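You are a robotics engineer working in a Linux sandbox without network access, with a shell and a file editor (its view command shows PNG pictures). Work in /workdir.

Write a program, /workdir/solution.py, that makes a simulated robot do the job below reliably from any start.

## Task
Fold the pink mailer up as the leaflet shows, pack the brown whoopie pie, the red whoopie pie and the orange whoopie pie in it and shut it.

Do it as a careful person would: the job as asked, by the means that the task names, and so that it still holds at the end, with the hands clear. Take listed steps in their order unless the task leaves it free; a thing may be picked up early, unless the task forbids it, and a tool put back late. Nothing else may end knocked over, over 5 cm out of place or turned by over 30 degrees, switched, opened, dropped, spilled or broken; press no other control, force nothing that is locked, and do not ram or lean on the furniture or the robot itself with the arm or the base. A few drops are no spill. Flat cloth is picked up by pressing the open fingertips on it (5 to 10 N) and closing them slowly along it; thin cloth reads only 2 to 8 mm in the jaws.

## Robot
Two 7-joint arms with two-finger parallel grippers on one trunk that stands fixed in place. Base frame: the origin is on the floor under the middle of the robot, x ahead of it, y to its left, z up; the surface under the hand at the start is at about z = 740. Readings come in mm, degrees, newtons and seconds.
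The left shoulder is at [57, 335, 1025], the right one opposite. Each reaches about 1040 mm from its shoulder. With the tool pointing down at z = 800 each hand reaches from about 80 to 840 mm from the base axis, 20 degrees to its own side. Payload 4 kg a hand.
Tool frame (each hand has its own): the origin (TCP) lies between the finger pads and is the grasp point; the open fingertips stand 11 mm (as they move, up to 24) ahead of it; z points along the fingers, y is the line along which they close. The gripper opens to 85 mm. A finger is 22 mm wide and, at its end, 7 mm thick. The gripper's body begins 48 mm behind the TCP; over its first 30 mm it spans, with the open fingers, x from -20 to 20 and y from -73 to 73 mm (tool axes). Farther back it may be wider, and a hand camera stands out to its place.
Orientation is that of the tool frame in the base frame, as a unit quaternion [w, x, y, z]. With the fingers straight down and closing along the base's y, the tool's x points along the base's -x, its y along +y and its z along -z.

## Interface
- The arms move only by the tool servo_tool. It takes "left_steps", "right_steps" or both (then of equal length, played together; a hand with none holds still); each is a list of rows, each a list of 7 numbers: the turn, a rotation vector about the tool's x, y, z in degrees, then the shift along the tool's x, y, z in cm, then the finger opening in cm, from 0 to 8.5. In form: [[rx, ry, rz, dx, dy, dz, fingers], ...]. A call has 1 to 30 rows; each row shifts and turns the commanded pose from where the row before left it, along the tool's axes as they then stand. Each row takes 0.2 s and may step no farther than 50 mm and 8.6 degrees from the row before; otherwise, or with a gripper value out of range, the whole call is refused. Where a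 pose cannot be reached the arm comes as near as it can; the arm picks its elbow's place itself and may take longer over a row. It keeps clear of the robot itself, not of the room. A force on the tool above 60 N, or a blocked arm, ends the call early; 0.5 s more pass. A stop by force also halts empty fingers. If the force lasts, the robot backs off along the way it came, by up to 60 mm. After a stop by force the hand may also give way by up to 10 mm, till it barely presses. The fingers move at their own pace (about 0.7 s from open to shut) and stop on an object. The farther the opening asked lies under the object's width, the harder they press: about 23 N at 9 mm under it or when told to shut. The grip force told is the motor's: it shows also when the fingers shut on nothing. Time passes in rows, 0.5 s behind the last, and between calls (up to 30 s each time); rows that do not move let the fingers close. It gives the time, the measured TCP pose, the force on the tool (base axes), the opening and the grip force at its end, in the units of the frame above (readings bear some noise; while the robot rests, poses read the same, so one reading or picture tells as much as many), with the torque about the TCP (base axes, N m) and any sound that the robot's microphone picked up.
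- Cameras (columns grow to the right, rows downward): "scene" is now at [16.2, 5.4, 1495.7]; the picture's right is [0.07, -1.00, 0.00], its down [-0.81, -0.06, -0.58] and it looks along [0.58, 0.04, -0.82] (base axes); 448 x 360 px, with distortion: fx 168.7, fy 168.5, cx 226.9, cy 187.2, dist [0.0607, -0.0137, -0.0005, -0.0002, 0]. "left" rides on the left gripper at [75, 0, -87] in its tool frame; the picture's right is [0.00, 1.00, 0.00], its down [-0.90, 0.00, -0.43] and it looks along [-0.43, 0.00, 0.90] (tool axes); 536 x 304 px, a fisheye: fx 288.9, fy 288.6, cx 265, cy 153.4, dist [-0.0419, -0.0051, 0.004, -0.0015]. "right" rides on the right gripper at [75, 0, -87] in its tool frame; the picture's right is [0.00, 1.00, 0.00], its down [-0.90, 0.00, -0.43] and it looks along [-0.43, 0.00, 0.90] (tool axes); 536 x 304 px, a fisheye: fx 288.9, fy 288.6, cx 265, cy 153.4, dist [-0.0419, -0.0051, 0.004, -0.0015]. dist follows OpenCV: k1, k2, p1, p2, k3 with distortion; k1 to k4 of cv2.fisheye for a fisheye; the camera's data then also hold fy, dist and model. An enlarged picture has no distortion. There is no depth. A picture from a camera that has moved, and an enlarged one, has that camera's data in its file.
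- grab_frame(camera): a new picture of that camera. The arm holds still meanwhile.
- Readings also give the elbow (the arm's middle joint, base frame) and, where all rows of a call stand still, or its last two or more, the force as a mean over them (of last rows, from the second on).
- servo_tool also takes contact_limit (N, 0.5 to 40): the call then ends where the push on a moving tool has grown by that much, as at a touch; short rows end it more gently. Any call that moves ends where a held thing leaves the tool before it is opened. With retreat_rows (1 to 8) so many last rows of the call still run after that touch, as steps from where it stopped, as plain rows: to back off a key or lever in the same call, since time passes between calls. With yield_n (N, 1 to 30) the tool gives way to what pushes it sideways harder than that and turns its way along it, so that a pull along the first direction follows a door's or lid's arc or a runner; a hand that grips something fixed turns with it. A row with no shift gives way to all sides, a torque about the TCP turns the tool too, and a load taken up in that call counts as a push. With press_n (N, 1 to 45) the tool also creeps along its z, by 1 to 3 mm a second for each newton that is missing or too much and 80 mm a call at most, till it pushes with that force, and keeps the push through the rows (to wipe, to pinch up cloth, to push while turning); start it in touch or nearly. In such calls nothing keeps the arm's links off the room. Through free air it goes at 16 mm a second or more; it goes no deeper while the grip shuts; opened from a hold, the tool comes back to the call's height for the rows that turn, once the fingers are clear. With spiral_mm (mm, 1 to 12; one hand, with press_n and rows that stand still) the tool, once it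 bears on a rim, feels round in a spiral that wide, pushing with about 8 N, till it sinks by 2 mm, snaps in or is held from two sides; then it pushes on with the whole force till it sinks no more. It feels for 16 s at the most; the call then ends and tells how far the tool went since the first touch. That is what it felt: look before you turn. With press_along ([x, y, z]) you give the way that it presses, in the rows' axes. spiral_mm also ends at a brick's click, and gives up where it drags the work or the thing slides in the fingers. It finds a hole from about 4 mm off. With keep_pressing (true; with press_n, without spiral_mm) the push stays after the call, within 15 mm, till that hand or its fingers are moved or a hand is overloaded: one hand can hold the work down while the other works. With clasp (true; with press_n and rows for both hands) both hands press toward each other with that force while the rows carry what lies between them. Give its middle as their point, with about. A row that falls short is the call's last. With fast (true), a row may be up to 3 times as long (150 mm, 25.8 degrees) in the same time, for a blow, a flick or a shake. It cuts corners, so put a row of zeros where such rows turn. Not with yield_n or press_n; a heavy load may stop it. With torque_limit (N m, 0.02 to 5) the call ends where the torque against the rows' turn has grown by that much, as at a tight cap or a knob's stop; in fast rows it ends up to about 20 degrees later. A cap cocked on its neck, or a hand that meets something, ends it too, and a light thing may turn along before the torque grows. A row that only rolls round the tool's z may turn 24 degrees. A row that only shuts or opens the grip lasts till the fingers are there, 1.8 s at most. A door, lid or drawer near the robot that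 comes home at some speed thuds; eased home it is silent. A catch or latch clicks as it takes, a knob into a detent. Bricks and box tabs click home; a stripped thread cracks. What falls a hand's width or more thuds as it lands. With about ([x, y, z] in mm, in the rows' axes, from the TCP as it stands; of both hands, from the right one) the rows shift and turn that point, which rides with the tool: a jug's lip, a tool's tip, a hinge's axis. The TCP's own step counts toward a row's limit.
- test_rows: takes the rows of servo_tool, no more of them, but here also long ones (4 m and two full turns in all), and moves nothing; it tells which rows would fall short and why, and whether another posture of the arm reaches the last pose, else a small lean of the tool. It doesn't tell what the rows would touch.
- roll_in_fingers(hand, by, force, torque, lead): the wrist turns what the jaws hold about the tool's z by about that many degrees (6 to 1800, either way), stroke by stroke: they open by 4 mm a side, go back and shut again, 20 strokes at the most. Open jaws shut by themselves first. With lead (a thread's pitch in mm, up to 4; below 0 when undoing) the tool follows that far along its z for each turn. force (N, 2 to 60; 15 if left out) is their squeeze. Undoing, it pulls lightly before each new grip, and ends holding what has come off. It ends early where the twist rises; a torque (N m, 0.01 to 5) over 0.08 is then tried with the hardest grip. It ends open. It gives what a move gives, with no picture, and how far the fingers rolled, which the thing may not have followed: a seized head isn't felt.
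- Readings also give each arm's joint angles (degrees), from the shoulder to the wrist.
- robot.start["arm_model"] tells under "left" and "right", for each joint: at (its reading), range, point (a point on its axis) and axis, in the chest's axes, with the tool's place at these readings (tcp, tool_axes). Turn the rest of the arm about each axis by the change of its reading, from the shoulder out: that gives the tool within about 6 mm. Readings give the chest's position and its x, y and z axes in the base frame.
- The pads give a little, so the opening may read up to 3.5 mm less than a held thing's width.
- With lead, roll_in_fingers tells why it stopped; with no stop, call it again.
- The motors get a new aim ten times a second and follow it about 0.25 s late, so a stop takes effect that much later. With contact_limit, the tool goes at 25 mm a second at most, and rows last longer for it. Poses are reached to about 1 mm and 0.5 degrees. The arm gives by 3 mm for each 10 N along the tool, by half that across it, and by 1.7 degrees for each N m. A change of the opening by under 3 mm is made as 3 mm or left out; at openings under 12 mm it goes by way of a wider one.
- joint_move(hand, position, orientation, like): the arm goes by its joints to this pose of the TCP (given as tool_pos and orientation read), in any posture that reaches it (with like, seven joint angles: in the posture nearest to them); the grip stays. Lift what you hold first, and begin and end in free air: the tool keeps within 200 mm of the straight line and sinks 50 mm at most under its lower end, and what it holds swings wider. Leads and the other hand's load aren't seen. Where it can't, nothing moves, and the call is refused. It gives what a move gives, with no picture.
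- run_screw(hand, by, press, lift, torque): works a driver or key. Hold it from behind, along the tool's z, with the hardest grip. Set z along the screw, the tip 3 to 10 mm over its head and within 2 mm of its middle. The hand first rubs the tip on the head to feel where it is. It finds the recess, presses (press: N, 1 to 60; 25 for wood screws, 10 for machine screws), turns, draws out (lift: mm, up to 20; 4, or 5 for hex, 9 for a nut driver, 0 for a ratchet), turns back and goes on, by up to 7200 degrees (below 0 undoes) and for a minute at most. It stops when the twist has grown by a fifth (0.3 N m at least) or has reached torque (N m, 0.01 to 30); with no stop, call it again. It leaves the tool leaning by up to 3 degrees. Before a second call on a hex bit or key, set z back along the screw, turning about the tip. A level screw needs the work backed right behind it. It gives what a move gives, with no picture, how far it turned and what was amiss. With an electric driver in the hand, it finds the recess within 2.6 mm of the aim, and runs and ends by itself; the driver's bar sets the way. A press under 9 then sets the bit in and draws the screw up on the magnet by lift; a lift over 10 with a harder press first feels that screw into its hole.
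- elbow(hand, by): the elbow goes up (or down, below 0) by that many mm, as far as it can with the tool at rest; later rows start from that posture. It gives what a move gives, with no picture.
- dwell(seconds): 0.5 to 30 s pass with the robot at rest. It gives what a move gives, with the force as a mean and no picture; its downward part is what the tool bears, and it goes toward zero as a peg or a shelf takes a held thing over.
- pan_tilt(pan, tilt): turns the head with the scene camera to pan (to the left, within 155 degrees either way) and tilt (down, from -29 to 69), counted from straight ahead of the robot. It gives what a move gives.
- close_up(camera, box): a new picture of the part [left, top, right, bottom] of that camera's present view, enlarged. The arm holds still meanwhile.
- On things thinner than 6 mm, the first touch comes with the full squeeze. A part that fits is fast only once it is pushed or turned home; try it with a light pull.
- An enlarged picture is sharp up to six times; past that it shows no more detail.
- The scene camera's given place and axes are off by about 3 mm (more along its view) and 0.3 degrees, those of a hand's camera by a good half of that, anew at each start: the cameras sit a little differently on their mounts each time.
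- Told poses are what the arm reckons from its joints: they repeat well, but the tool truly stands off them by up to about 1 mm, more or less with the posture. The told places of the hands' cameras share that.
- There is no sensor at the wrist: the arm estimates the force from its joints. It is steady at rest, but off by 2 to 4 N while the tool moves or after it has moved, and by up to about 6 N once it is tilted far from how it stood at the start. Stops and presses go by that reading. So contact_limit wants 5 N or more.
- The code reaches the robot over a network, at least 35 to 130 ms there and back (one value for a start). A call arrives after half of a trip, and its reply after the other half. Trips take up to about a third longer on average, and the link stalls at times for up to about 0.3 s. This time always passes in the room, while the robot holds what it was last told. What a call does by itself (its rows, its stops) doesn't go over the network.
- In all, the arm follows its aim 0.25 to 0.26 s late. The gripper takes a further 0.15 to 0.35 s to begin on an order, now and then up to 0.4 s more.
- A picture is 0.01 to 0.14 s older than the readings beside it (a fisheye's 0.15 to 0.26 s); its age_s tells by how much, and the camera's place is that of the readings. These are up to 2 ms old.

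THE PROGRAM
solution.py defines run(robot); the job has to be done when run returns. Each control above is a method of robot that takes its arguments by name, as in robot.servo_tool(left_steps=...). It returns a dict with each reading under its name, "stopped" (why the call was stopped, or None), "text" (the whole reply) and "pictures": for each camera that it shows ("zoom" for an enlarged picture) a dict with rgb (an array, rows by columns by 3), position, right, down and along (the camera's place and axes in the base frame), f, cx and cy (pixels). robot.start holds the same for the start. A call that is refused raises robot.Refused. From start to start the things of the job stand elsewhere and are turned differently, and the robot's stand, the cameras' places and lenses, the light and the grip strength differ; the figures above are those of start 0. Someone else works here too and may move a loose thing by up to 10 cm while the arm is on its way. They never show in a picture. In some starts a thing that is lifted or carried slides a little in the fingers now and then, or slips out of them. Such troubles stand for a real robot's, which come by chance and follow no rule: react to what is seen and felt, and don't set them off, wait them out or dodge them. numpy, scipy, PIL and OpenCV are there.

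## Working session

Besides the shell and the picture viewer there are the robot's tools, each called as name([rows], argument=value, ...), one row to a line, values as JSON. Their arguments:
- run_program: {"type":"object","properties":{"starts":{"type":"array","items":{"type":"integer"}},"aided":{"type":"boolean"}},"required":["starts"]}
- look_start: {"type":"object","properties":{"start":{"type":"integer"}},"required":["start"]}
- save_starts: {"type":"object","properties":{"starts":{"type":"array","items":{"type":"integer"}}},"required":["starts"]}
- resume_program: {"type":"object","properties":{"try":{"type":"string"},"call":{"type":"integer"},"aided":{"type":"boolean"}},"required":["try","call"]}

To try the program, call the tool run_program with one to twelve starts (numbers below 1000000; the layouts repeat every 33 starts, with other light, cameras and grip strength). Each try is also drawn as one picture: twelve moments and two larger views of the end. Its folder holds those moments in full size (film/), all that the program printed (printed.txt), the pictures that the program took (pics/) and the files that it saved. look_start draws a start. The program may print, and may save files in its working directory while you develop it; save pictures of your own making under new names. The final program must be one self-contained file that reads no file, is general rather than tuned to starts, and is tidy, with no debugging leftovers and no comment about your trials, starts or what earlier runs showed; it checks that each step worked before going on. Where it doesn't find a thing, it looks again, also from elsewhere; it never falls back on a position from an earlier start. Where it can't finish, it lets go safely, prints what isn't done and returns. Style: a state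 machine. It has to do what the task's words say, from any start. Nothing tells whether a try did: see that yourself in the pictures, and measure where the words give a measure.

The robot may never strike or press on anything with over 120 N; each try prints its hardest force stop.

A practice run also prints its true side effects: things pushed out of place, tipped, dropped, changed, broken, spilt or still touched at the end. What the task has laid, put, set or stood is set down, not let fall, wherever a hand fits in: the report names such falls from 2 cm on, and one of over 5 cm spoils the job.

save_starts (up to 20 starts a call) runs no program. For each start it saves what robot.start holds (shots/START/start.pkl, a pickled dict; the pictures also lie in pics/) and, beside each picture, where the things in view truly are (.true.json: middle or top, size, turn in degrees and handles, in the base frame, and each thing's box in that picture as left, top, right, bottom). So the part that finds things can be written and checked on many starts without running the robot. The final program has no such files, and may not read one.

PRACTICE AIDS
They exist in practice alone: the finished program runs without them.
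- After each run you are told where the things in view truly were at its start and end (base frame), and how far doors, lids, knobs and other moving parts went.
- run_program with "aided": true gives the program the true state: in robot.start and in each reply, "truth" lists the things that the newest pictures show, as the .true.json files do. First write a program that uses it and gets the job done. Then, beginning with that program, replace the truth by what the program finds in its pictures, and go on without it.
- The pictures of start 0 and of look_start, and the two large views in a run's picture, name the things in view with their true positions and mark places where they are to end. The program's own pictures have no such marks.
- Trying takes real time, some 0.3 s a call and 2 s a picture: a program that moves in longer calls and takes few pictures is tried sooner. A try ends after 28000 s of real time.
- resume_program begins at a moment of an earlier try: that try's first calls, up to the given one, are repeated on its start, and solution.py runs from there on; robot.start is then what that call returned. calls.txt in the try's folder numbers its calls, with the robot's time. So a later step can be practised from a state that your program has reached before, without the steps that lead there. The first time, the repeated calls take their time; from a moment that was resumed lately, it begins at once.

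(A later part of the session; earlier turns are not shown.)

View /workdir/view/scenes0.png

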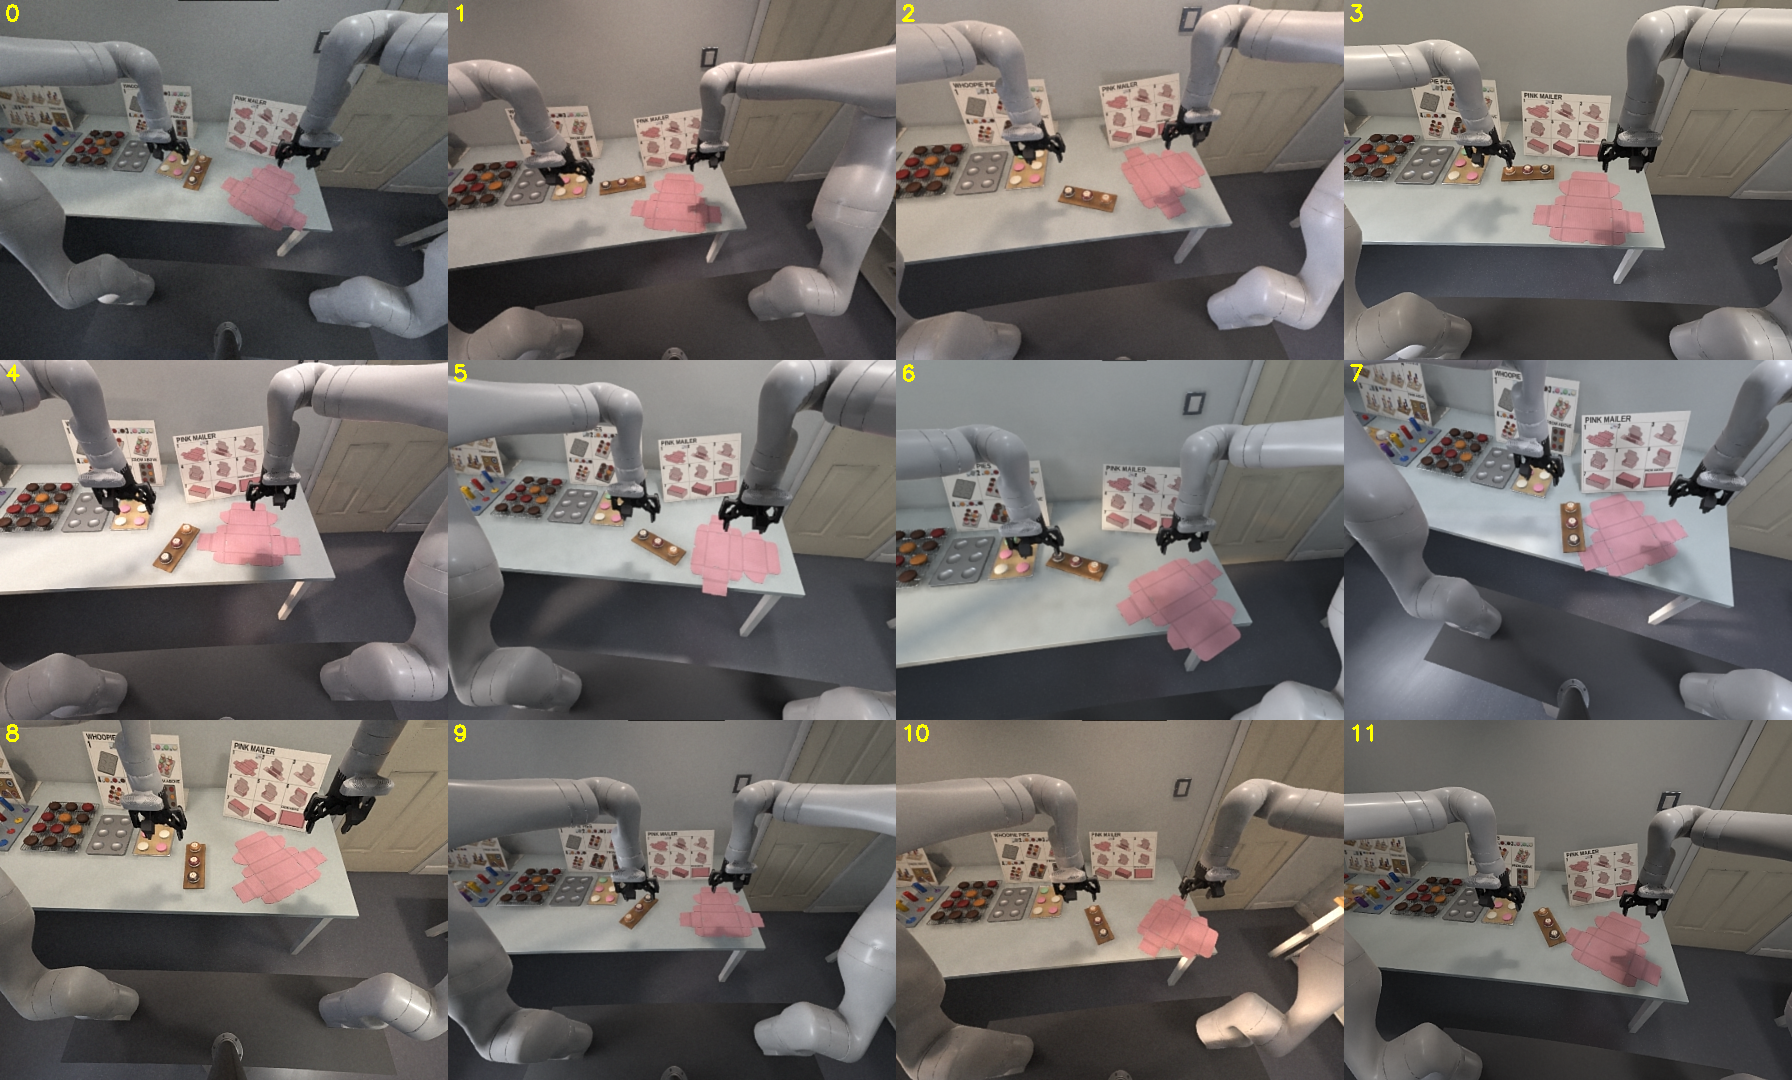

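View /workdir/view/scenes1.png

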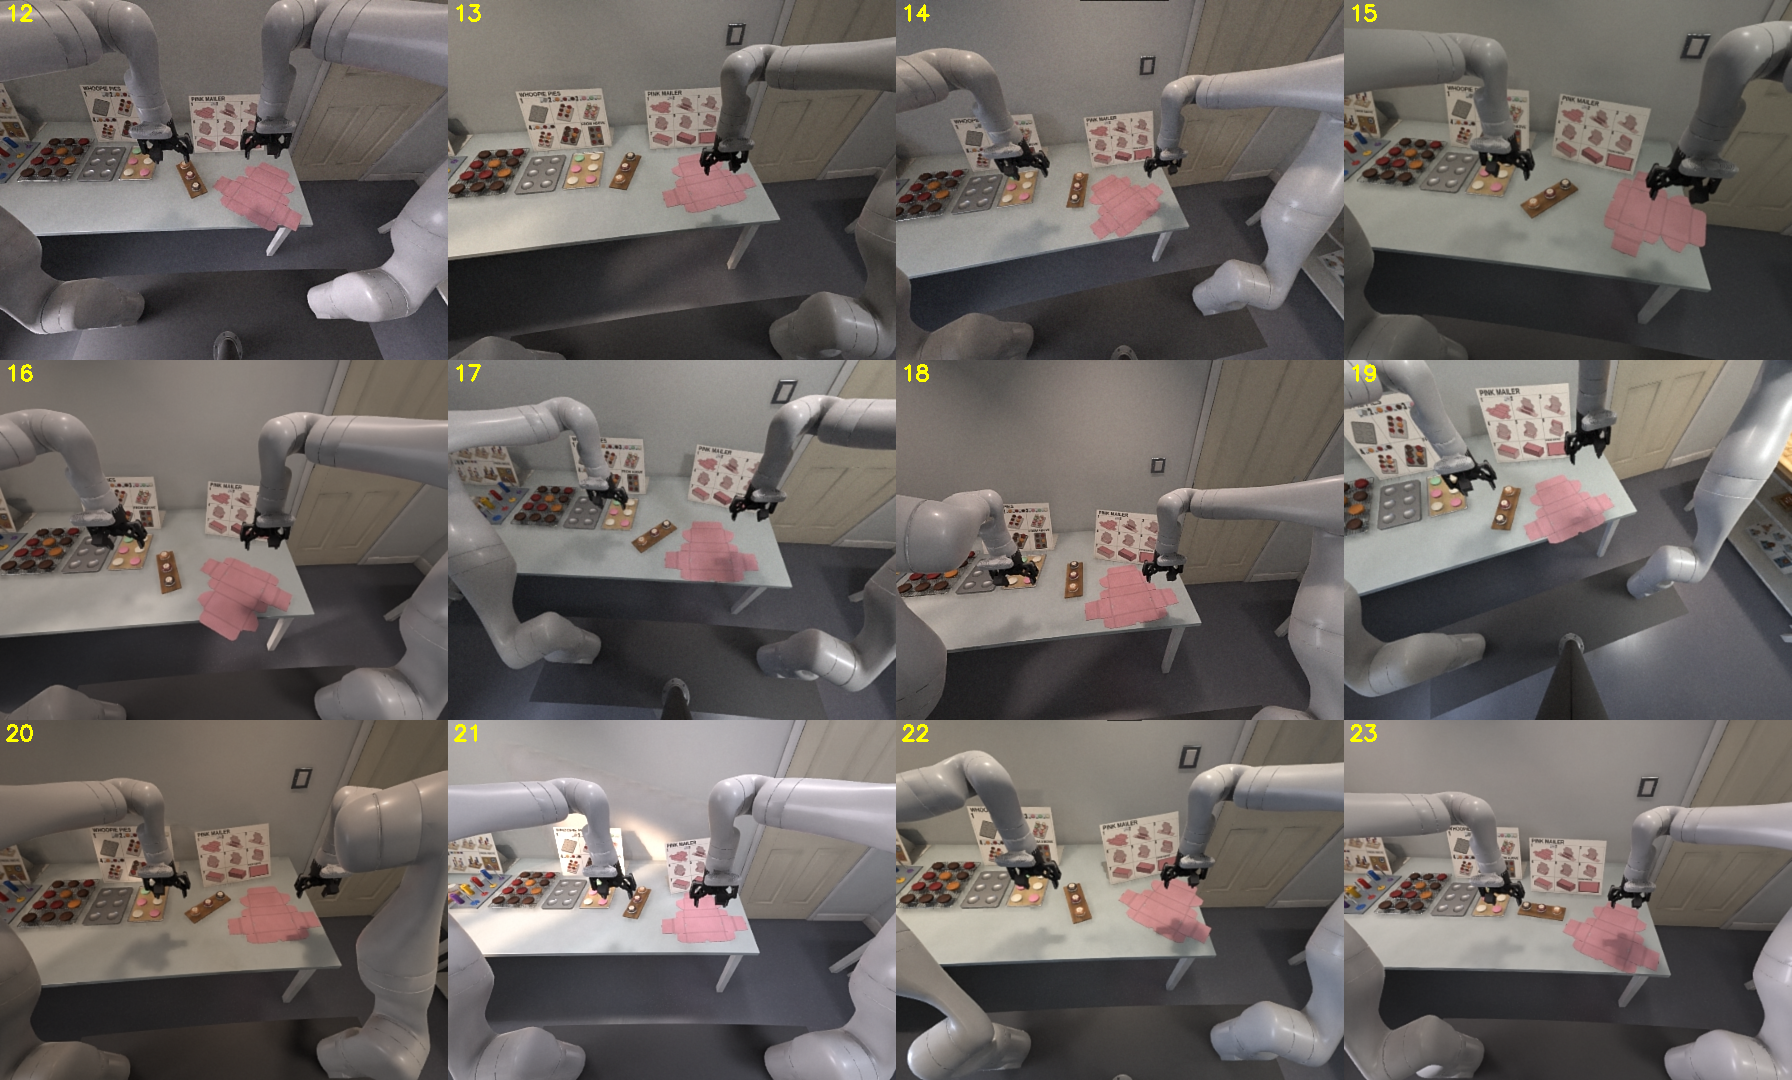

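View /workdir/view/scenes2.png

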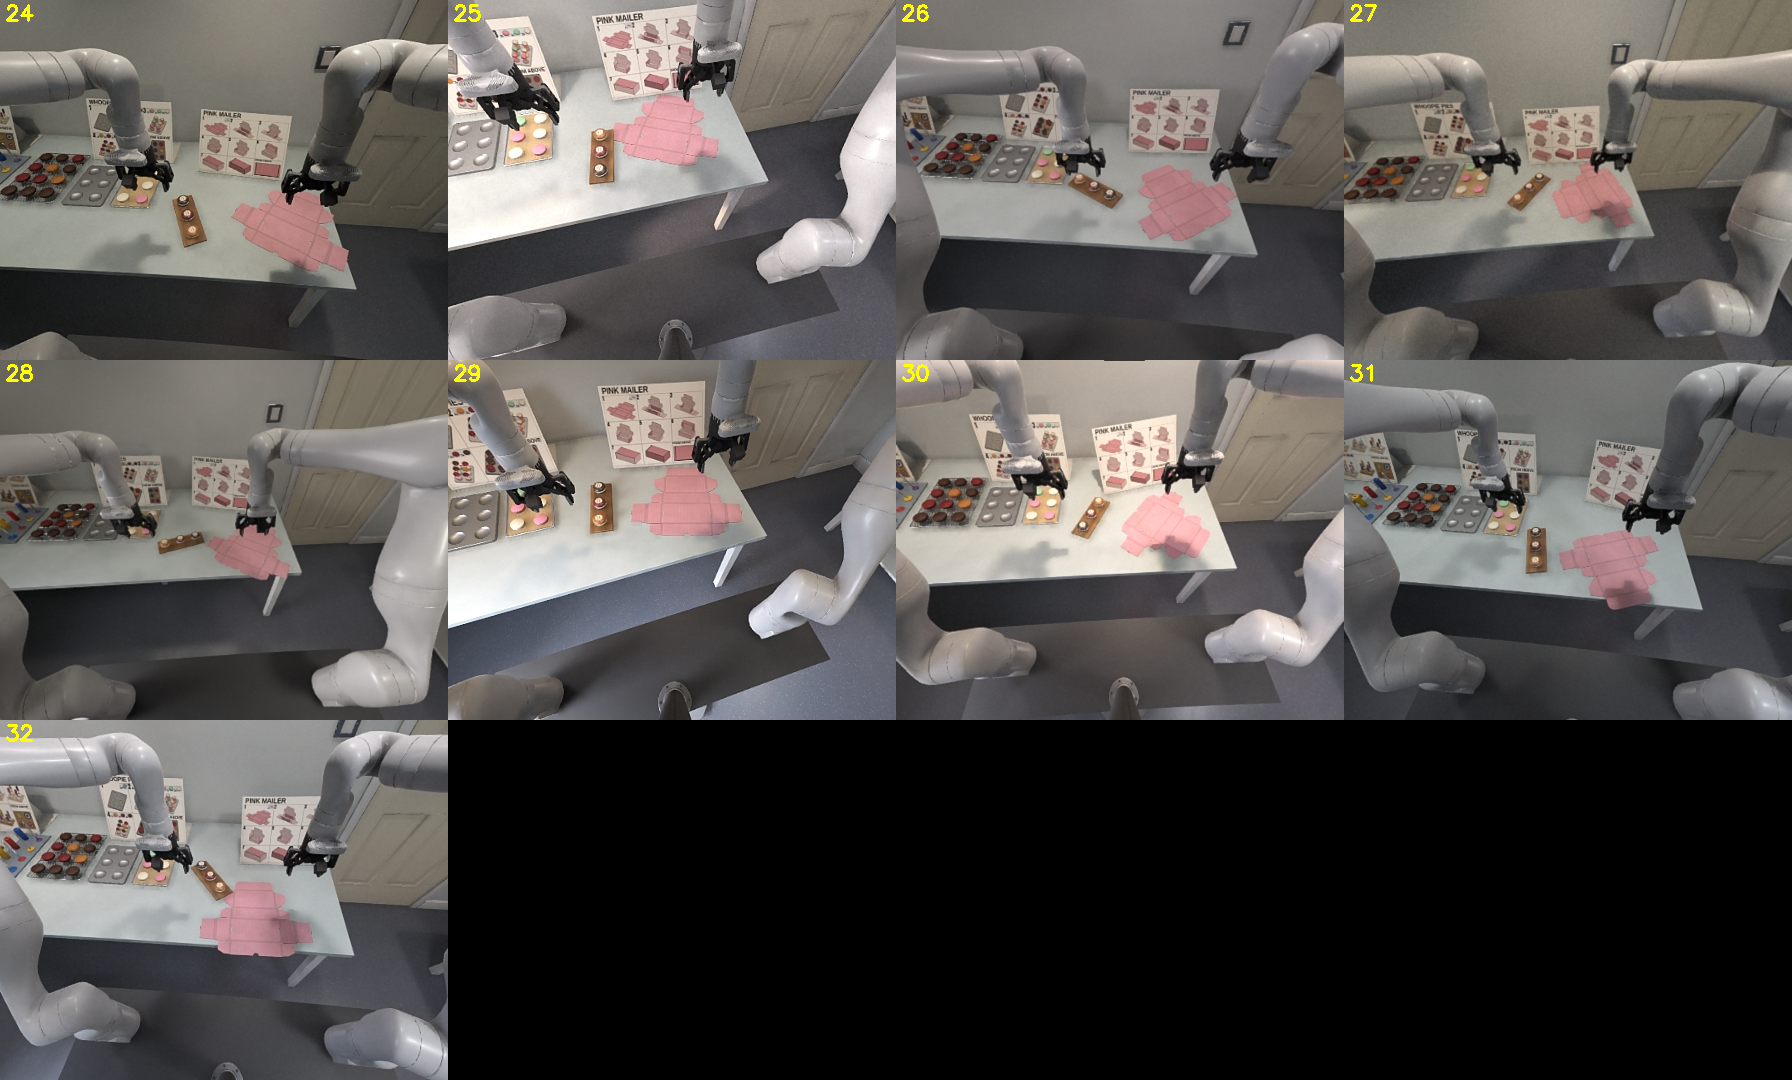

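```bash
cd /workdir; cat > solution.py <<'E'
import numpy as np, json
from scipy.spatial.transform import Rotation as Rot
def quat(R):
    x,y,z,w=Rot.from_matrix(R).as_quat(); return [w,x,y,z]
def run(robot):
    print(robot.start.keys())
    for t in robot.start.get('truth',[]): print(t)
    print([m for m in dir(robot) if not m.startswith('_')])
    r=robot.close_up(camera='scene',box=[170,85,270,165])
    r=robot.close_up(camera='scene',box=[178,95,222,130])
    r=robot.close_up(camera='scene',box=[220,95,264,130])
    r=robot.close_up(camera='scene',box=[178,125,222,160])
    r=robot.close_up(camera='scene',box=[220,125,264,160])
    r=robot.close_up(camera='scene',box=[180,160,300,250])
    print(r['text'])
    print({k:(v.shape if hasattr(v,'shape') else v) for k,v in r['pictures']['zoom'].items()})
    for t in r.get('truth',[]): print(t)
    R=np.array([[-1,0,0],[0,1,0],[0,0,-1.]])
    R2=Rot.from_euler('y',-25,degrees=True).as_matrix()@R
    r=robot.joint_move(hand='right',position=[620,-100,1000],orientation=quat(R2))
    r=robot.grab_frame(camera='right')
    for t in r.get('truth',[]): print(t)
    print(r['text'])
    r=robot.close_up(camera='right',box=[150,0,386,150])
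    R2=Rot.from_euler('y',25,degrees=True).as_matrix()@R
    r=robot.joint_move(hand='right',position=[500,-60,1000],orientation=quat(R2))
    r=robot.grab_frame(camera='right')
    for t in r.get('truth',[]): print(t)
    r=robot.close_up(camera='right',box=[100,0,436,304])
E
```

```text
(no output)
```

run_program(starts=[3], aided=true)

```text
start 3: the program ran to its end; ended at 7 s after 12 calls; force stops 0; side effects: none; picture: runs/004_start3/film.png
truly, at the start (base frame, mm): pink mailer middle [462.0, -62.0, 741.0], turned -93.0 degrees; brown whoopie pie middle [711.0, 137.0, 766.0], turned 81.0 degrees; pink mailer inside top [466.0, -63.0, 743.0], turned -93.0 degrees; red whoopie pie middle [704.0, 221.0, 766.0], turned 95.0 degrees; orange whoopie pie middle [698.0, 305.0, 766.0], turned 109.0 degrees; pink mailer left inner wall middle [473.0, 134.0, 741.0], turned to -0.0 degrees (shut 90.0, open 0.0); pink mailer left wall top middle [471.0, 102.0, 741.0], turned to -0.0 degrees (shut 90.0, open 0.0); serving board middle [704.0, 221.0, 745.0], turned 95.0 degrees; pink mailer left outer wall middle [469.0, 70.0, 741.0], turned to -0.0 degrees (shut 90.0, open 0.0); pink mailer left back ear middle [548.0, 55.0, 741.0], turned to 0.0 degrees (shut 90.0, open 0.0); pink mailer right outer wall middle [454.0, -195.0, 741.0], turned to -0.0 degrees (shut 90.0, open 0.0); pink mailer right front ear middle [375.0, -180.0, 741.0], turned to -0.0 degrees (shut 90.0, open 0.0); pink mailer right wall top middle [452.0, -227.0, 741.0], turned to -0.0 degrees (shut 90.0, open 0.0); pink mailer front wall middle [381.0, -58.0, 741.0], turned to 0.0 degrees (shut 90.0, open 0.0); pink mailer right back ear middle [533.0, -189.0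, 741.0], turned to 0.0 degrees (shut 90.0, open 0.0); pink mailer left front ear middle [390.0, 64.0, 741.0], turned to -0.0 degrees (shut 90.0, open 0.0)
truly, at the end (base frame, mm): pink mailer middle [462.0, -62.0, 741.0], turned -93.0 degrees; brown whoopie pie middle [711.0, 137.0, 766.0], turned 81.0 degrees; pink mailer inside top [466.0, -63.0, 743.0], turned -93.0 degrees; red whoopie pie middle [704.0, 221.0, 766.0], turned 95.0 degrees; orange whoopie pie middle [698.0, 305.0, 766.0], turned 109.0 degrees; pink mailer back wall middle [542.0, -67.0, 741.0], turned to -0.0 degrees (shut 90.0, open 0.0); pink mailer front wall middle [381.0, -58.0, 741.0], turned to 0.0 degrees (shut 90.0, open 0.0); pink mailer left inner wall middle [473.0, 134.0, 741.0], turned to -0.0 degrees (shut 90.0, open 0.0); pink mailer lid middle [621.0, -72.0, 741.0], turned to -0.0 degrees (shut 90.0, open 0.0); pink mailer left back ear middle [548.0, 55.0, 741.0], turned to 0.0 degrees (shut 90.0, open 0.0); pink mailer right back ear middle [533.0, -189.0, 741.0], turned to 0.0 degrees (shut 90.0, open 0.0); pink mailer left outer wall middle [469.0, 70.0, 741.0], turned to -0.0 degrees (shut 90.0, open 0.0); pink mailer right outer wall middle [454.0, -195.0, 741.0], turned to -0.0 degrees (shut 90.0, open 0.0); pink mailer left wall top middle [471.0, 102.0, 741.0], turned to -0.0 degrees (shut 90.0, open 0.0); pink mailer left lid wing middle [628.0, 41.0, 741.0], turned to 0.0 degrees (shut 90.0, open 0.0); pink mailer left front ear middle [390.0, 64.0, 741.0], turned to -0.0 degrees (shut 90.0, open 0.0)
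truly, parts that move: pink mailer left inner wall turns from 90 (shut) to 0 (open) degrees: -0 at the start, -0 to -0 on the way, -0 at the end; pink mailer left wall top turns from 90 (shut) to 0 (open) degrees: -0 at the start, -0 to -0 on the way, -0 at the end; pink mailer left outer wall turns from 90 (shut) to 0 (open) degrees: -0 at the start, -0 to -0 on the way, -0 at the end; pink mailer left back ear turns from 90 (shut) to 0 (open) degrees: 0 at the start, 0 to 0 on the way, 0 at the end; pink mailer right outer wall turns from 90 (shut) to 0 (open) degrees: -0 at the start, -0 to -0 on the way, -0 at the end; pink mailer right front ear turns from 90 (shut) to 0 (open) degrees: -0 at the start, -0 to -0 on the way, -0 at the end; pink mailer right wall top turns from 90 (shut) to 0 (open) degrees: -0 at the start, -0 to -0 on the way, -0 at the end; pink mailer front wall turns from 90 (shut) to 0 (open) degrees: 0 at the start, 0 to 0 on the way, 0 at the end
'red whoopie pie', 'centre': [704.0, 221.0, 766.0], 'size': [53.0, 53.0, 33.0], 'yaw': 95.0, 'tilt': 0, 'foot_top_z': [750.0, 783.0]}
{'name': 'orange whoopie pie', 'centre': [698.0, 305.0, 766.0], 'size': [53.0, 53.0, 33.0], 'yaw': 109.0, 'tilt': 0, 'foot_top_z': [750.0, 783.0]}
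{'name': 'pink mailer back wall', 'centre': [542.0, -67.0, 741.0], 'moves': 'turns', 'axis': [-0.06, -1.0, 0.0], 'pivot': [513.0, -65.0, 741.0], 'now': -0.0, 'shut_open': [90.0, 0.0]}
{'name': 'pink mailer front wall', 'centre': [381.0, -58.0, 741.0], 'moves': 'turns', 'axis': [0.06, 1.0, 0.0], 'pivot': [410.0, -59.0, 741.0], 'now': 0.0, 'shut_open': [90.0, 0.0]}
{'name': 'pink mailer left inner wall', 'centre': [473.0, 134.0, 741.0], 'handles': [[474.0, 154.0, 741.0]], 'moves': 'turns', 'axis': [1.0, -0.06, 0.0], 'pivot': [471.0, 105.0, 741.0], 'now': -0.0, 'shut_open': [90.0, 0.0]}
{'name': 'pink mailer lid', 'centre': [621.0, -72.0, 741.0], 'moves': 'turns', 'axis': [-0.06, -1.0, 0.0], 'pivot': [571.0, -69.0, 741.0], 'now': -0.0, 'shut_open': [90.0, 0.0]}
{'name': 'pink mailer left back ear', 'centre': [548.0, 55.0, 741.0], 'handles': [[545.0, 72.0, 741.0]], 'moves': 'turns', 'axis': [1.0, -0.06, 0.0], 'pivot': [549.0, 33.0, 741.0], 'now': 0.0, 'shut_open': [90.0, 0.0]}
{'name': 'pink mailer right back ear', 'centre': [533.0, -189.0, 741.0], 'handles': [[529.0, -206.0, 741.0]], 'moves': 'turns', 'axis': [-1.0, 0.06, 0.0], 'pivot': [537.0, -167.0, 741.0], 'now': 0.0, 'shut_open': [90.0, 0.0]}
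{'name': 'pink mailer left outer wall', 'centre': [469.0, 70.0, 741.0], 'moves': 'turns', 'axis': [1.0, -0.06, 0.0], 'pivot': [468.0, 41.0, 741.0], 'now': -0.0, 'shut_open': [90.0, 0.0]}
{'name': 'pink mailer right outer wall', 'centre': [454.0, -195.0, 741.0], 'moves': 'turns', 'axis': [-1.0, 0.06, 0.0], 'pivot': [456.0, -166.0, 741.0], 'now': -0.0, 'shut_open': [90.0, 0.0]}
{'name': 'pink mailer left wall top', 'centre': [471.0, 102.0, 741.0], 'moves': 'turns', 'axis': [1.0, -0.06, 0.0], 'pivot': [471.0, 99.0, 741.0], 'now': -0.0, 'shut_open': [90.0, 0.0]}
{'name': 'pink mailer left lid wing', 'centre': [628.0, 41.0, 741.0], 'handles': [[639.0, 60.0, 741.0]], 'moves': 'turns', 'axis': [1.0, -0.06, 0.0], 'pivot': [624.0, 20.0, 741.0], 'now': 0.0, 'shut_open': [90.0, 0.0]}
{'name': 'pink mailer left front ear', 'centre': [390.0, 64.0, 741.0], 'handles': [[395.0, 81.0, 741.0]], 'moves': 'turns', 'axis': [1.0, -0.06, 0.0], 'pivot': [386.0, 42.0, 741.0], 'now': -0.0, 'shut_open': [90.0, 0.0]}
```

```bash
cd /workdir; ls -R runs/004_start3; cat runs/004_start3/calls.txt; head -c 5000 runs/004_start3/printed.txt | tail -c 2500; python3 -c "
from PIL import Image;import glob
for f in sorted(glob.glob('runs/004_start3/pics/*.png')): print(f,Image.open(f).size)"
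```

```text
runs/004_start3:
calls.txt
film
film.png
pics
printed.txt
solution.py

runs/004_start3/film:
00_0s.png
01_0s.png
02_0s.png
03_6s.png
04_6s.png
05_6s.png
06_6s.png
07_6s.png
08_6s.png
09_7s.png
10_7s.png
11_7s.png

runs/004_start3/pics:
000_left.json
000_left.png
000_right.json
000_right.png
000_scene.json
000_scene.png
001_zoom.json
001_zoom.png
002_zoom.json
002_zoom.png
003_zoom.json
003_zoom.png
004_zoom.json
004_zoom.png
005_zoom.json
005_zoom.png
006_zoom.json
006_zoom.png
008_right.json
008_right.png
009_zoom.json
009_zoom.png
012_right.json
012_right.png
013_zoom.json
013_zoom.png
1 0.1 s close_up
2 0.1 s close_up
3 0.2 s close_up
4 0.2 s close_up
5 0.3 s close_up
6 0.4 s close_up
7 2.6 s joint_move
8 2.7 s grab_frame
9 2.8 s close_up
10 6.4 s joint_move
11 6.5 s grab_frame
12 6.5 s close_up
ight wall top', 'centre': [452.0, -227.0, 741.0], 'moves': 'turns', 'axis': [-1.0, 0.06, 0.0], 'pivot': [452.0, -223.0, 741.0], 'now': -0.0, 'shut_open': [90.0, 0.0]}
{'name': 'pink mailer front wall', 'centre': [381.0, -58.0, 741.0], 'moves': 'turns', 'axis': [0.06, 1.0, 0.0], 'pivot': [410.0, -59.0, 741.0], 'now': 0.0, 'shut_open': [90.0, 0.0]}
{'name': 'pink mailer right back ear', 'centre': [533.0, -189.0, 741.0], 'handles': [[529.0, -206.0, 741.0]], 'moves': 'turns', 'axis': [-1.0, 0.06, 0.0], 'pivot': [537.0, -167.0, 741.0], 'now': 0.0, 'shut_open': [90.0, 0.0]}
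{'name': 'pink mailer left front ear', 'centre': [390.0, 64.0, 741.0], 'handles': [[395.0, 81.0, 741.0]], 'moves': 'turns', 'axis': [1.0, -0.06, 0.0], 'pivot': [386.0, 42.0, 741.0], 'now': -0.0, 'shut_open': [90.0, 0.0]}
['Refused', 'start']
3.75 times; it has an f, cx and cy of its own
{'position': (3,), 'right': (3,), 'down': (3,), 'along': (3,), 'f': 782.8, 'cx': 175.4, 'cy': 112.7, 'age_s': 0.041, 'rgb': (358, 448, 3)}
{'name': 'pink mailer', 'centre': [462.0, -62.0, 741.0], 'size': [206.0, 103.0, 3.0], 'yaw': -93.0, 'tilt': 0, 'foot_top_z': [740.0, 743.0]}
{'name': 'brown whoopie pie', 'centre': [711.0, 137.0, 766.0], 'size': [53.0, 53.0, 33.0], 'yaw': 81.0, 'tilt': 0, 'foot_top_z': [750.0, 783.0]}
{'name': 'pink mailer inside', 'top': [466.0, -63.0, 743.0], 'size': [162.0, 76.0], 'yaw': -93.0}
{'name': 'red whoopie pie', 'centre': [704.0, 221.0, 766.0], 'size': [53.0, 53.0, 33.0], 'yaw': 95.0, 'tilt': 0, 'foot_top_z': [750.0, 783.0]}
{'name': 'orange whoopie pie', 'centre': [698.0, 305.0, 766.0], 'size': [53.0, 53.0, 33.0], 'yaw': 109.0, 'tilt': 0, 'foot_top_z': [750.0, 783.0]}
{'name': 'pink mailer left inner wall', 'centre': [473.0, 134.0, 741.0], 'handles': [[474.0, 154.0, 741.0]], 'moves': 'turns', 'axis': [1.0, -0.06, 0.0], 'pivot': [471.0, 105.0, 741.0], 'now': -0.0, 'shut_open': [90.0, 0.0]}
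{'name': 'pink mailer left wall top', 'centre': [471.0, 102.0, 741.0], 'moves': 'turns', 'axis': [1.0, -0.06, 0.0], 'pivot': [471.0, 99.0, 741.0], 'now': -0.0, 'shut_open': [90.0, 0.0]}
{'name': 'serving board', 'centre': [704.0, 221.0, 745.0], 'size': [250.0, 90.0, 10.0], 'yaw': 95.0, 'tilt': 0, 'foot_top_z': [740.0, 750.0]}
{'name': 'pink mailer left outer wall', 'centre': [469.0, 70.0, 741.0], 'moves': 'turns', 'axis': [1.0, -0.06, 0.0], 'pivot': [468.0, 41.0, 741.0], 'now': -0.0, 'shut_open': [90.0, 0.0]}
{'name': 'pink mailer left back ear', 'centre': [548.0, 55.0, 741.0], 'handles': [[5runs/004_start3/pics/000_left.png (536, 304)
runs/004_start3/pics/000_right.png (536, 304)
runs/004_start3/pics/000_scene.png (448, 360)
runs/004_start3/pics/001_zoom.png (448, 358)
runs/004_start3/pics/002_zoom.png (448, 358)
runs/004_start3/pics/003_zoom.png (448, 358)
runs/004_start3/pics/004_zoom.png (448, 358)
runs/004_start3/pics/005_zoom.png (448, 358)
runs/004_start3/pics/006_zoom.png (448, 358)
runs/004_start3/pics/008_right.png (536, 304)
runs/004_start3/pics/009_zoom.png (536, 536)
runs/004_start3/pics/012_right.png (536, 304)
runs/004_start3/pics/013_zoom.png (536, 536)
```

```bash
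cd /workdir; python3 -c "
from PIL import Image;import glob,numpy as np
p='runs/004_start3/pics/'
L=lambda n:np.array(Image.open(p+n+'.png').convert('RGB'))
a=np.vstack([np.hstack([L('002_zoom'),L('003_zoom'),L('001_zoom')]),np.hstack([L('004_zoom'),L('005_zoom'),L('006_zoom')])])
Image.fromarray(a).save('view/a.png')
a=np.vstack([np.hstack([L('008_right'),L('012_right')]),np.hstack([L('009_zoom'),L('013_zoom')])])
Image.fromarray(a).save('view/b.png')
"
```

```text
(no output)
```

View /workdir/view/a.png

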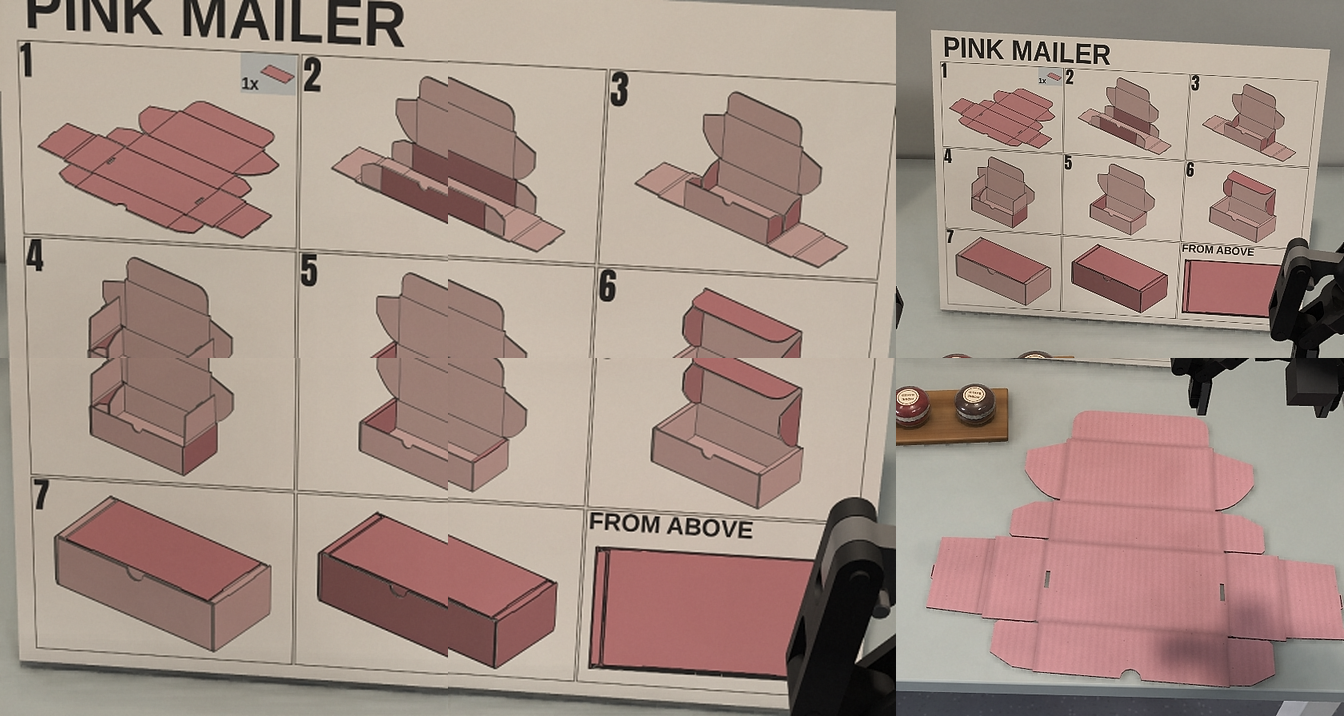

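View /workdir/view/b.png

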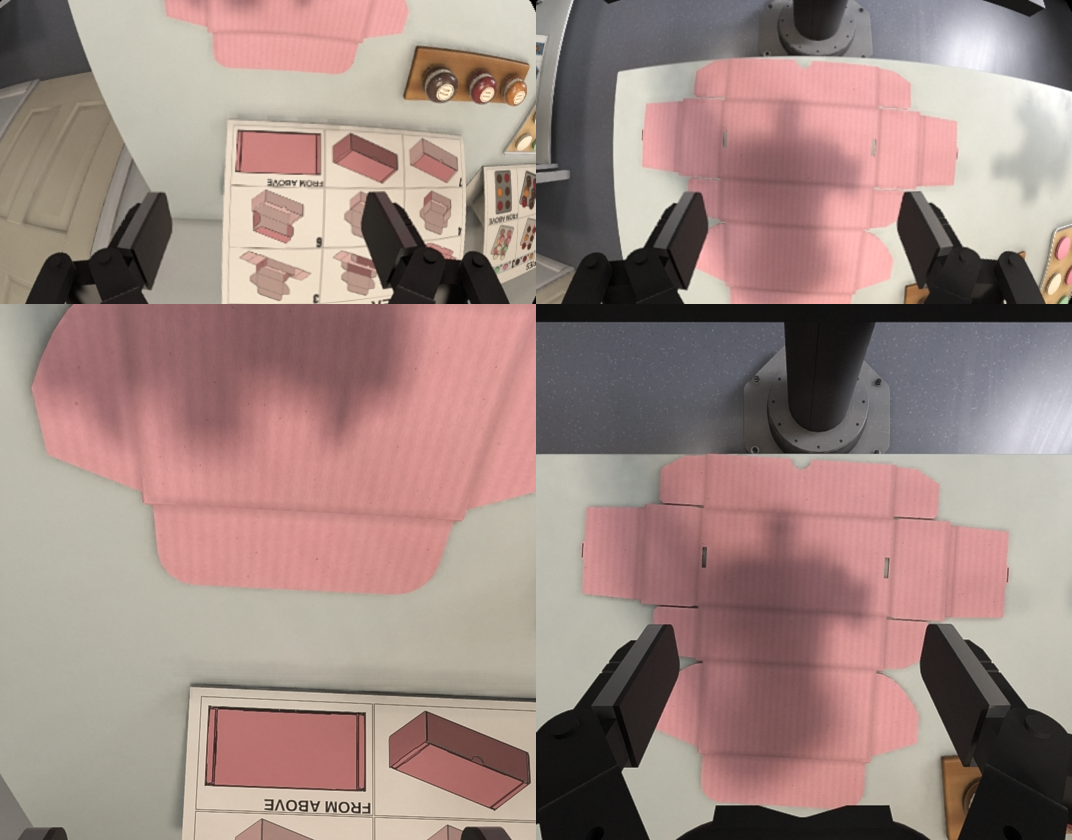

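View /workdir/runs/004_start3/film.png

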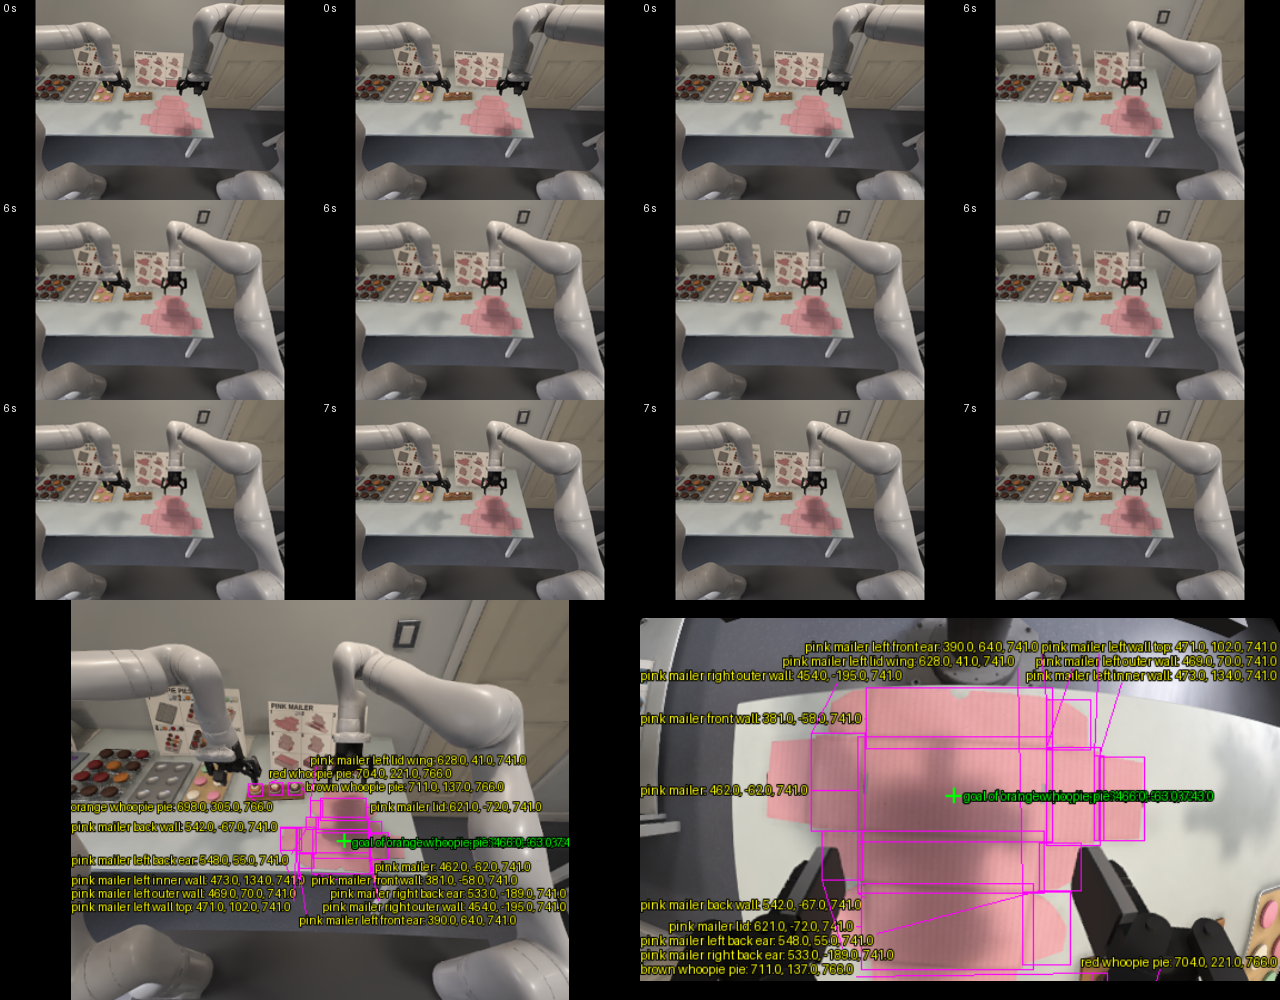

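```bash
cd /workdir; cat > dev/geo.py <<'E'
import json,pickle,numpy as np,cv2,collections,ast,glob
def things(s):
    T={}
    for c in ['scene','right','left']:
        d=json.load(open(f'shots/{s}/pics/000_{c}.true.json'))
        for k,v in d.items():
            if isinstance(v,list):
                for x in v: T[x['name']]=x
    return T
def pose(T):
    m=T['pink mailer']; c=np.array(m['centre'][:2]); y=np.radians(m['yaw'])
    return c,y
if __name__=='__main__':
  acc=collections.defaultdict(list)
  for s in range(33):
    T=things(s); c,y=pose(T)
    R=np.array([[np.cos(y),-np.sin(y)],[np.sin(y),np.cos(y)]])
    for n,t in T.items():
        if 'mailer' not in n: continue
        for k in ['centre','pivot','top']:
            if k in t: acc[n,k].append(list(R.T@(np.array(t[k][:2])-c))+[t[k][2]])
        if 'handles' in t: acc[n,'handle'].append(list(R.T@(np.array(t['handles'][0][:2])-c))+[t['handles'][0][2]])
        if 'now' in t: acc[n,'now'].append([t['now'],*t['shut_open']])
  for k in sorted(acc): print(k,len(acc[k]),np.round(np.mean(acc[k],0),1),np.round(np.std(acc[k],0),1))
E
python3 dev/geo.py; python3 -c "import mujoco" ; python3 -c "import cv2,scipy,numpy;print(cv2.__version__,scipy.__version__,numpy.__version__)"; python3 -c "import matplotlib"; which gcc g++ cc
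```

```text
('pink mailer', 'centre') 33 [  0.    0.  741.5] [0.  0.  0.5]
('pink mailer back wall', 'centre') 32 [  0.   80.8 741.6] [0.6 0.4 0.5]
('pink mailer back wall', 'now') 32 [-0. 90.  0.] [0. 0. 0.]
('pink mailer back wall', 'pivot') 32 [  0.   51.5 741.5] [0.5 0.5 0.5]
('pink mailer front wall', 'centre') 29 [ 2.000e-01 -8.030e+01  7.415e+02] [0.4 0.4 0.5]
('pink mailer front wall', 'now') 29 [ 0. 90.  0.] [0. 0. 0.]
('pink mailer front wall', 'pivot') 29 [ 1.000e-01 -5.150e+01  7.414e+02] [0.5 0.5 0.5]
('pink mailer inside', 'top') 33 [1.00e-01 3.90e+00 7.43e+02] [0.4 0.3 0. ]
('pink mailer left back ear', 'centre') 16 [-122.5   78.9  741.6] [0.6 0.7 0.5]
('pink mailer left back ear', 'handle') 16 [-139.5   75.2  741.6] [0.6 0.8 0.5]
('pink mailer left back ear', 'now') 16 [ 0. 90.  0.] [0. 0. 0.]
('pink mailer left back ear', 'pivot') 16 [-100.1   81.2  741.6] [0.5 0.7 0.5]
('pink mailer left front ear', 'centre') 19 [-122.4  -79.1  741.4] [0.4 0.6 0.5]
('pink mailer left front ear', 'handle') 19 [-139.4  -75.3  741.4] [0.5 0.7 0.5]
('pink mailer left front ear', 'now') 19 [ 0. 90.  0.] [0. 0. 0.]
('pink mailer left front ear', 'pivot') 19 [-99.9 -81.4 741.4] [0.5 0.5 0.5]
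('pink mailer left inner wall', 'centre') 13 [-1.964e+02 -1.000e-01  7.414e+02] [0.3 0.9 0.5]
('pink mailer left inner wall', 'handle') 13 [-217.3   -0.   741.4] [0.4 1.  0.5]
('pink mailer left inner wall', 'now') 13 [ 0. 90.  0.] [0. 0. 0.]
('pink mailer left inner wall', 'pivot') 13 [-168.    -0.   741.4] [0.4 0.8 0.5]
('pink mailer left lid wing', 'centre') 6 [-113.1  159.8  741.7] [0.7 0.5 0.5]
('pink mailer left lid wing', 'handle') 6 [-133.2  169.9  741.7] [0.8 0.6 0.5]
('pink mailer left lid wing', 'now') 6 [ 0. 90.  0.] [0. 0. 0.]
('pink mailer left lid wing', 'pivot') 6 [-91.9 157.9 741.7] [0.7 0.5 0.5]
('pink mailer left outer wall', 'centre') 20 [-1.325e+02 -3.000e-01  7.414e+02] [0.3 0.5 0.5]
('pink mailer left outer wall', 'now') 20 [-0. 90.  0.] [0. 0. 0.]
('pink mailer left outer wall', 'pivot') 20 [-1.034e+02 -1.000e-01  7.414e+02] [0.3 0.5 0.5]
('pink mailer left wall top', 'centre') 12 [-1.649e+02 -3.000e-01  7.414e+02] [0.4 0.8 0.5]
('pink mailer left wall top', 'now') 12 [ 0. 90.  0.] [0. 0. 0.]
('pink mailer left wall top', 'pivot') 12 [-1.614e+02 -1.000e-01  7.414e+02] [0.4 0.7 0.5]
('pink mailer lid', 'centre') 14 [-1.000e-01  1.595e+02  7.419e+02] [1.  0.4 0.3]
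('pink mailer lid', 'now') 14 [-0. 90.  0.] [0. 0. 0.]
('pink mailer lid', 'pivot') 14 [-1.000e-01  1.097e+02  7.419e+02] [0.7 0.4 0.3]
('pink mailer right back ear', 'centre') 28 [122.3  79.1 741.6] [0.7 0.7 0.5]
('pink mailer right back ear', 'handle') 28 [139.4  75.2 741.6] [0.7 0.8 0.5]
('pink mailer right back ear', 'now') 28 [ 0. 90.  0.] [0. 0. 0.]
('pink mailer right back ear', 'pivot') 28 [ 99.8  81.3 741.6] [0.7 0.6 0.5]
('pink mailer right front ear', 'centre') 30 [122.4 -79.1 741.4] [0.5 0.7 0.5]
('pink mailer right front ear', 'handle') 30 [139.4 -75.3 741.4] [0.4 0.8 0.5]
('pink mailer right front ear', 'now') 30 [ 0. 90.  0.] [0. 0. 0.]
('pink mailer right front ear', 'pivot') 30 [ 99.9 -81.2 741.4] [0.4 0.7 0.5]
('pink mailer right inner wall', 'centre') 23 [ 1.964e+02 -1.000e-01  7.416e+02] [0.4 1.  0.5]
('pink mailer right inner wall', 'handle') 23 [2.173e+02 1.000e-01 7.416e+02] [0.4 1.1 0.5]
('pink mailer right inner wall', 'now') 23 [ 0. 90.  0.] [0. 0. 0.]
('pink mailer right inner wall', 'pivot') 23 [1.681e+02 1.000e-01 7.416e+02] [0.4 0.8 0.5]
('pink mailer right lid wing', 'centre') 16 [113.5 159.9 741.8] [1.  0.7 0.4]
('pink mailer right lid wing', 'handle') 16 [133.3 170.  741.8] [1.2 0.7 0.4]
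('pink mailer right lid wing', 'now') 16 [ 0. 90.  0.] [0. 0. 0.]
('pink mailer right lid wing', 'pivot') 16 [ 92.3 157.8 741.8] [0.9 0.6 0.4]
('pink mailer right outer wall', 'centre') 30 [1.325e+02 1.000e-01 7.415e+02] [0.5 0.6 0.5]
('pink mailer right outer wall', 'now') 30 [-0. 90.  0.] [0. 0. 0.]
('pink mailer right outer wall', 'pivot') 30 [1.033e+02 1.000e-01 7.415e+02] [0.5 0.5 0.5]
('pink mailer right wall top', 'centre') 27 [164.9  -0.  741.5] [0.4 0.9 0.5]
('pink mailer right wall top', 'now') 27 [ 0. 90.  0.] [0. 0. 0.]
('pink mailer right wall top', 'pivot') 27 [1.612e+02 1.000e-01 7.415e+02] [0.4 0.8 0.5]
('pink mailer tuck flap', 'centre') 5 [-2.000e-01  2.348e+02  7.412e+02] [1.2 0.3 0.4]
('pink mailer tuck flap', 'handle') 5 [-2.000e-01  2.526e+02  7.410e+02] [1.2 0.3 0. ]
('pink mailer tuck flap', 'now') 5 [ 0. 90.  0.] [0. 0. 0.]
('pink mailer tuck flap', 'pivot') 5 [-3.000e-01  2.091e+02  7.418e+02] [1.  0.3 0.4]
4.12.0 1.16.1 2.3.5Traceback (most recent call last):
  File "<string>", line 1, in <module>
    import matplotlib
ModuleNotFoundError: No module named 'matplotlib'
which: no gcc in (/usr/local/sbin:/usr/local/bin:/usr/sbin:/usr/bin:/sbin:/bin)
which: no g++ in (/usr/local/sbin:/usr/local/bin:/usr/sbin:/usr/bin:/sbin:/bin)
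which: no cc in (/usr/local/sbin:/usr/local/bin:/usr/sbin:/usr/bin:/sbin:/bin)
```

```bash
cd /workdir; cat > dev/rect.py <<'E'
import json,numpy as np,cv2
from PIL import Image
def load(path):
    d=json.load(open(path+'.json')); d['rgb']=np.array(Image.open(path+'.png').convert('RGB')); return d
def project(p,P):
    P=np.asarray(P,float)-np.asarray(p['position'])
    x=P@np.asarray(p['right']);y=P@np.asarray(p['down']);z=P@np.asarray(p['along'])
    m=p.get('model'); fy=p.get('fy',p['f'])
    if m=='fisheye':
        r=np.hypot(x,y)+1e-9; th=np.arctan2(r,z); k=p['dist']
        s=th*(1+k[0]*th**2+k[1]*th**4+k[2]*th**6+k[3]*th**8)/r; a,b=x*s,y*s
    else:
        a,b=x/z,y/z
        if m=='radial':
            k1,k2,p1,p2,k3=p['dist']; r2=a*a+b*b; s=1+k1*r2+k2*r2**2+k3*r2**3
            a,b=a*s+2*p1*a*b+p2*(r2+2*a*a),b*s+p1*(r2+2*b*b)+2*p2*a*b
    return np.stack([p['f']*a+p['cx'],fy*b+p['cy']],-1)
def rect(p,c,yaw,z,xr,yr,s):
    X,Y=np.meshgrid(np.arange(xr[0],xr[1],1/s),np.arange(yr[1],yr[0],-1/s))
    y=np.radians(yaw)
    P=np.stack([c[0]+X*np.cos(y)-Y*np.sin(y),c[1]+X*np.sin(y)+Y*np.cos(y),np.full_like(X,z)],-1)
    uv=project(p,P).astype(np.float32)
    return cv2.remap(p['rgb'],uv[...,0],uv[...,1],cv2.INTER_CUBIC)
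if __name__=='__main__':
    p=load('runs/004_start3/pics/006_zoom')
    im=rect(p,[462,-62],-93.3,743,(-240,240),(-130,280),3)
    for x in range(-240,241,20):
        cv2.line(im,((x+240)*3,0),((x+240)*3,8),(0,0,255),1); cv2.putText(im,str(x),((x+240)*3-12,20),0,0.35,(0,0,255))
    for y in range(-120,281,20):
        cv2.line(im,(0,(280-y)*3),(8,(280-y)*3),(0,0,255),1); cv2.putText(im,str(y),(10,(280-y)*3+4),0,0.35,(0,0,255))
    Image.fromarray(im).save('view/a.png')
E
python3 dev/rect.py
```

```text
(no output)
```

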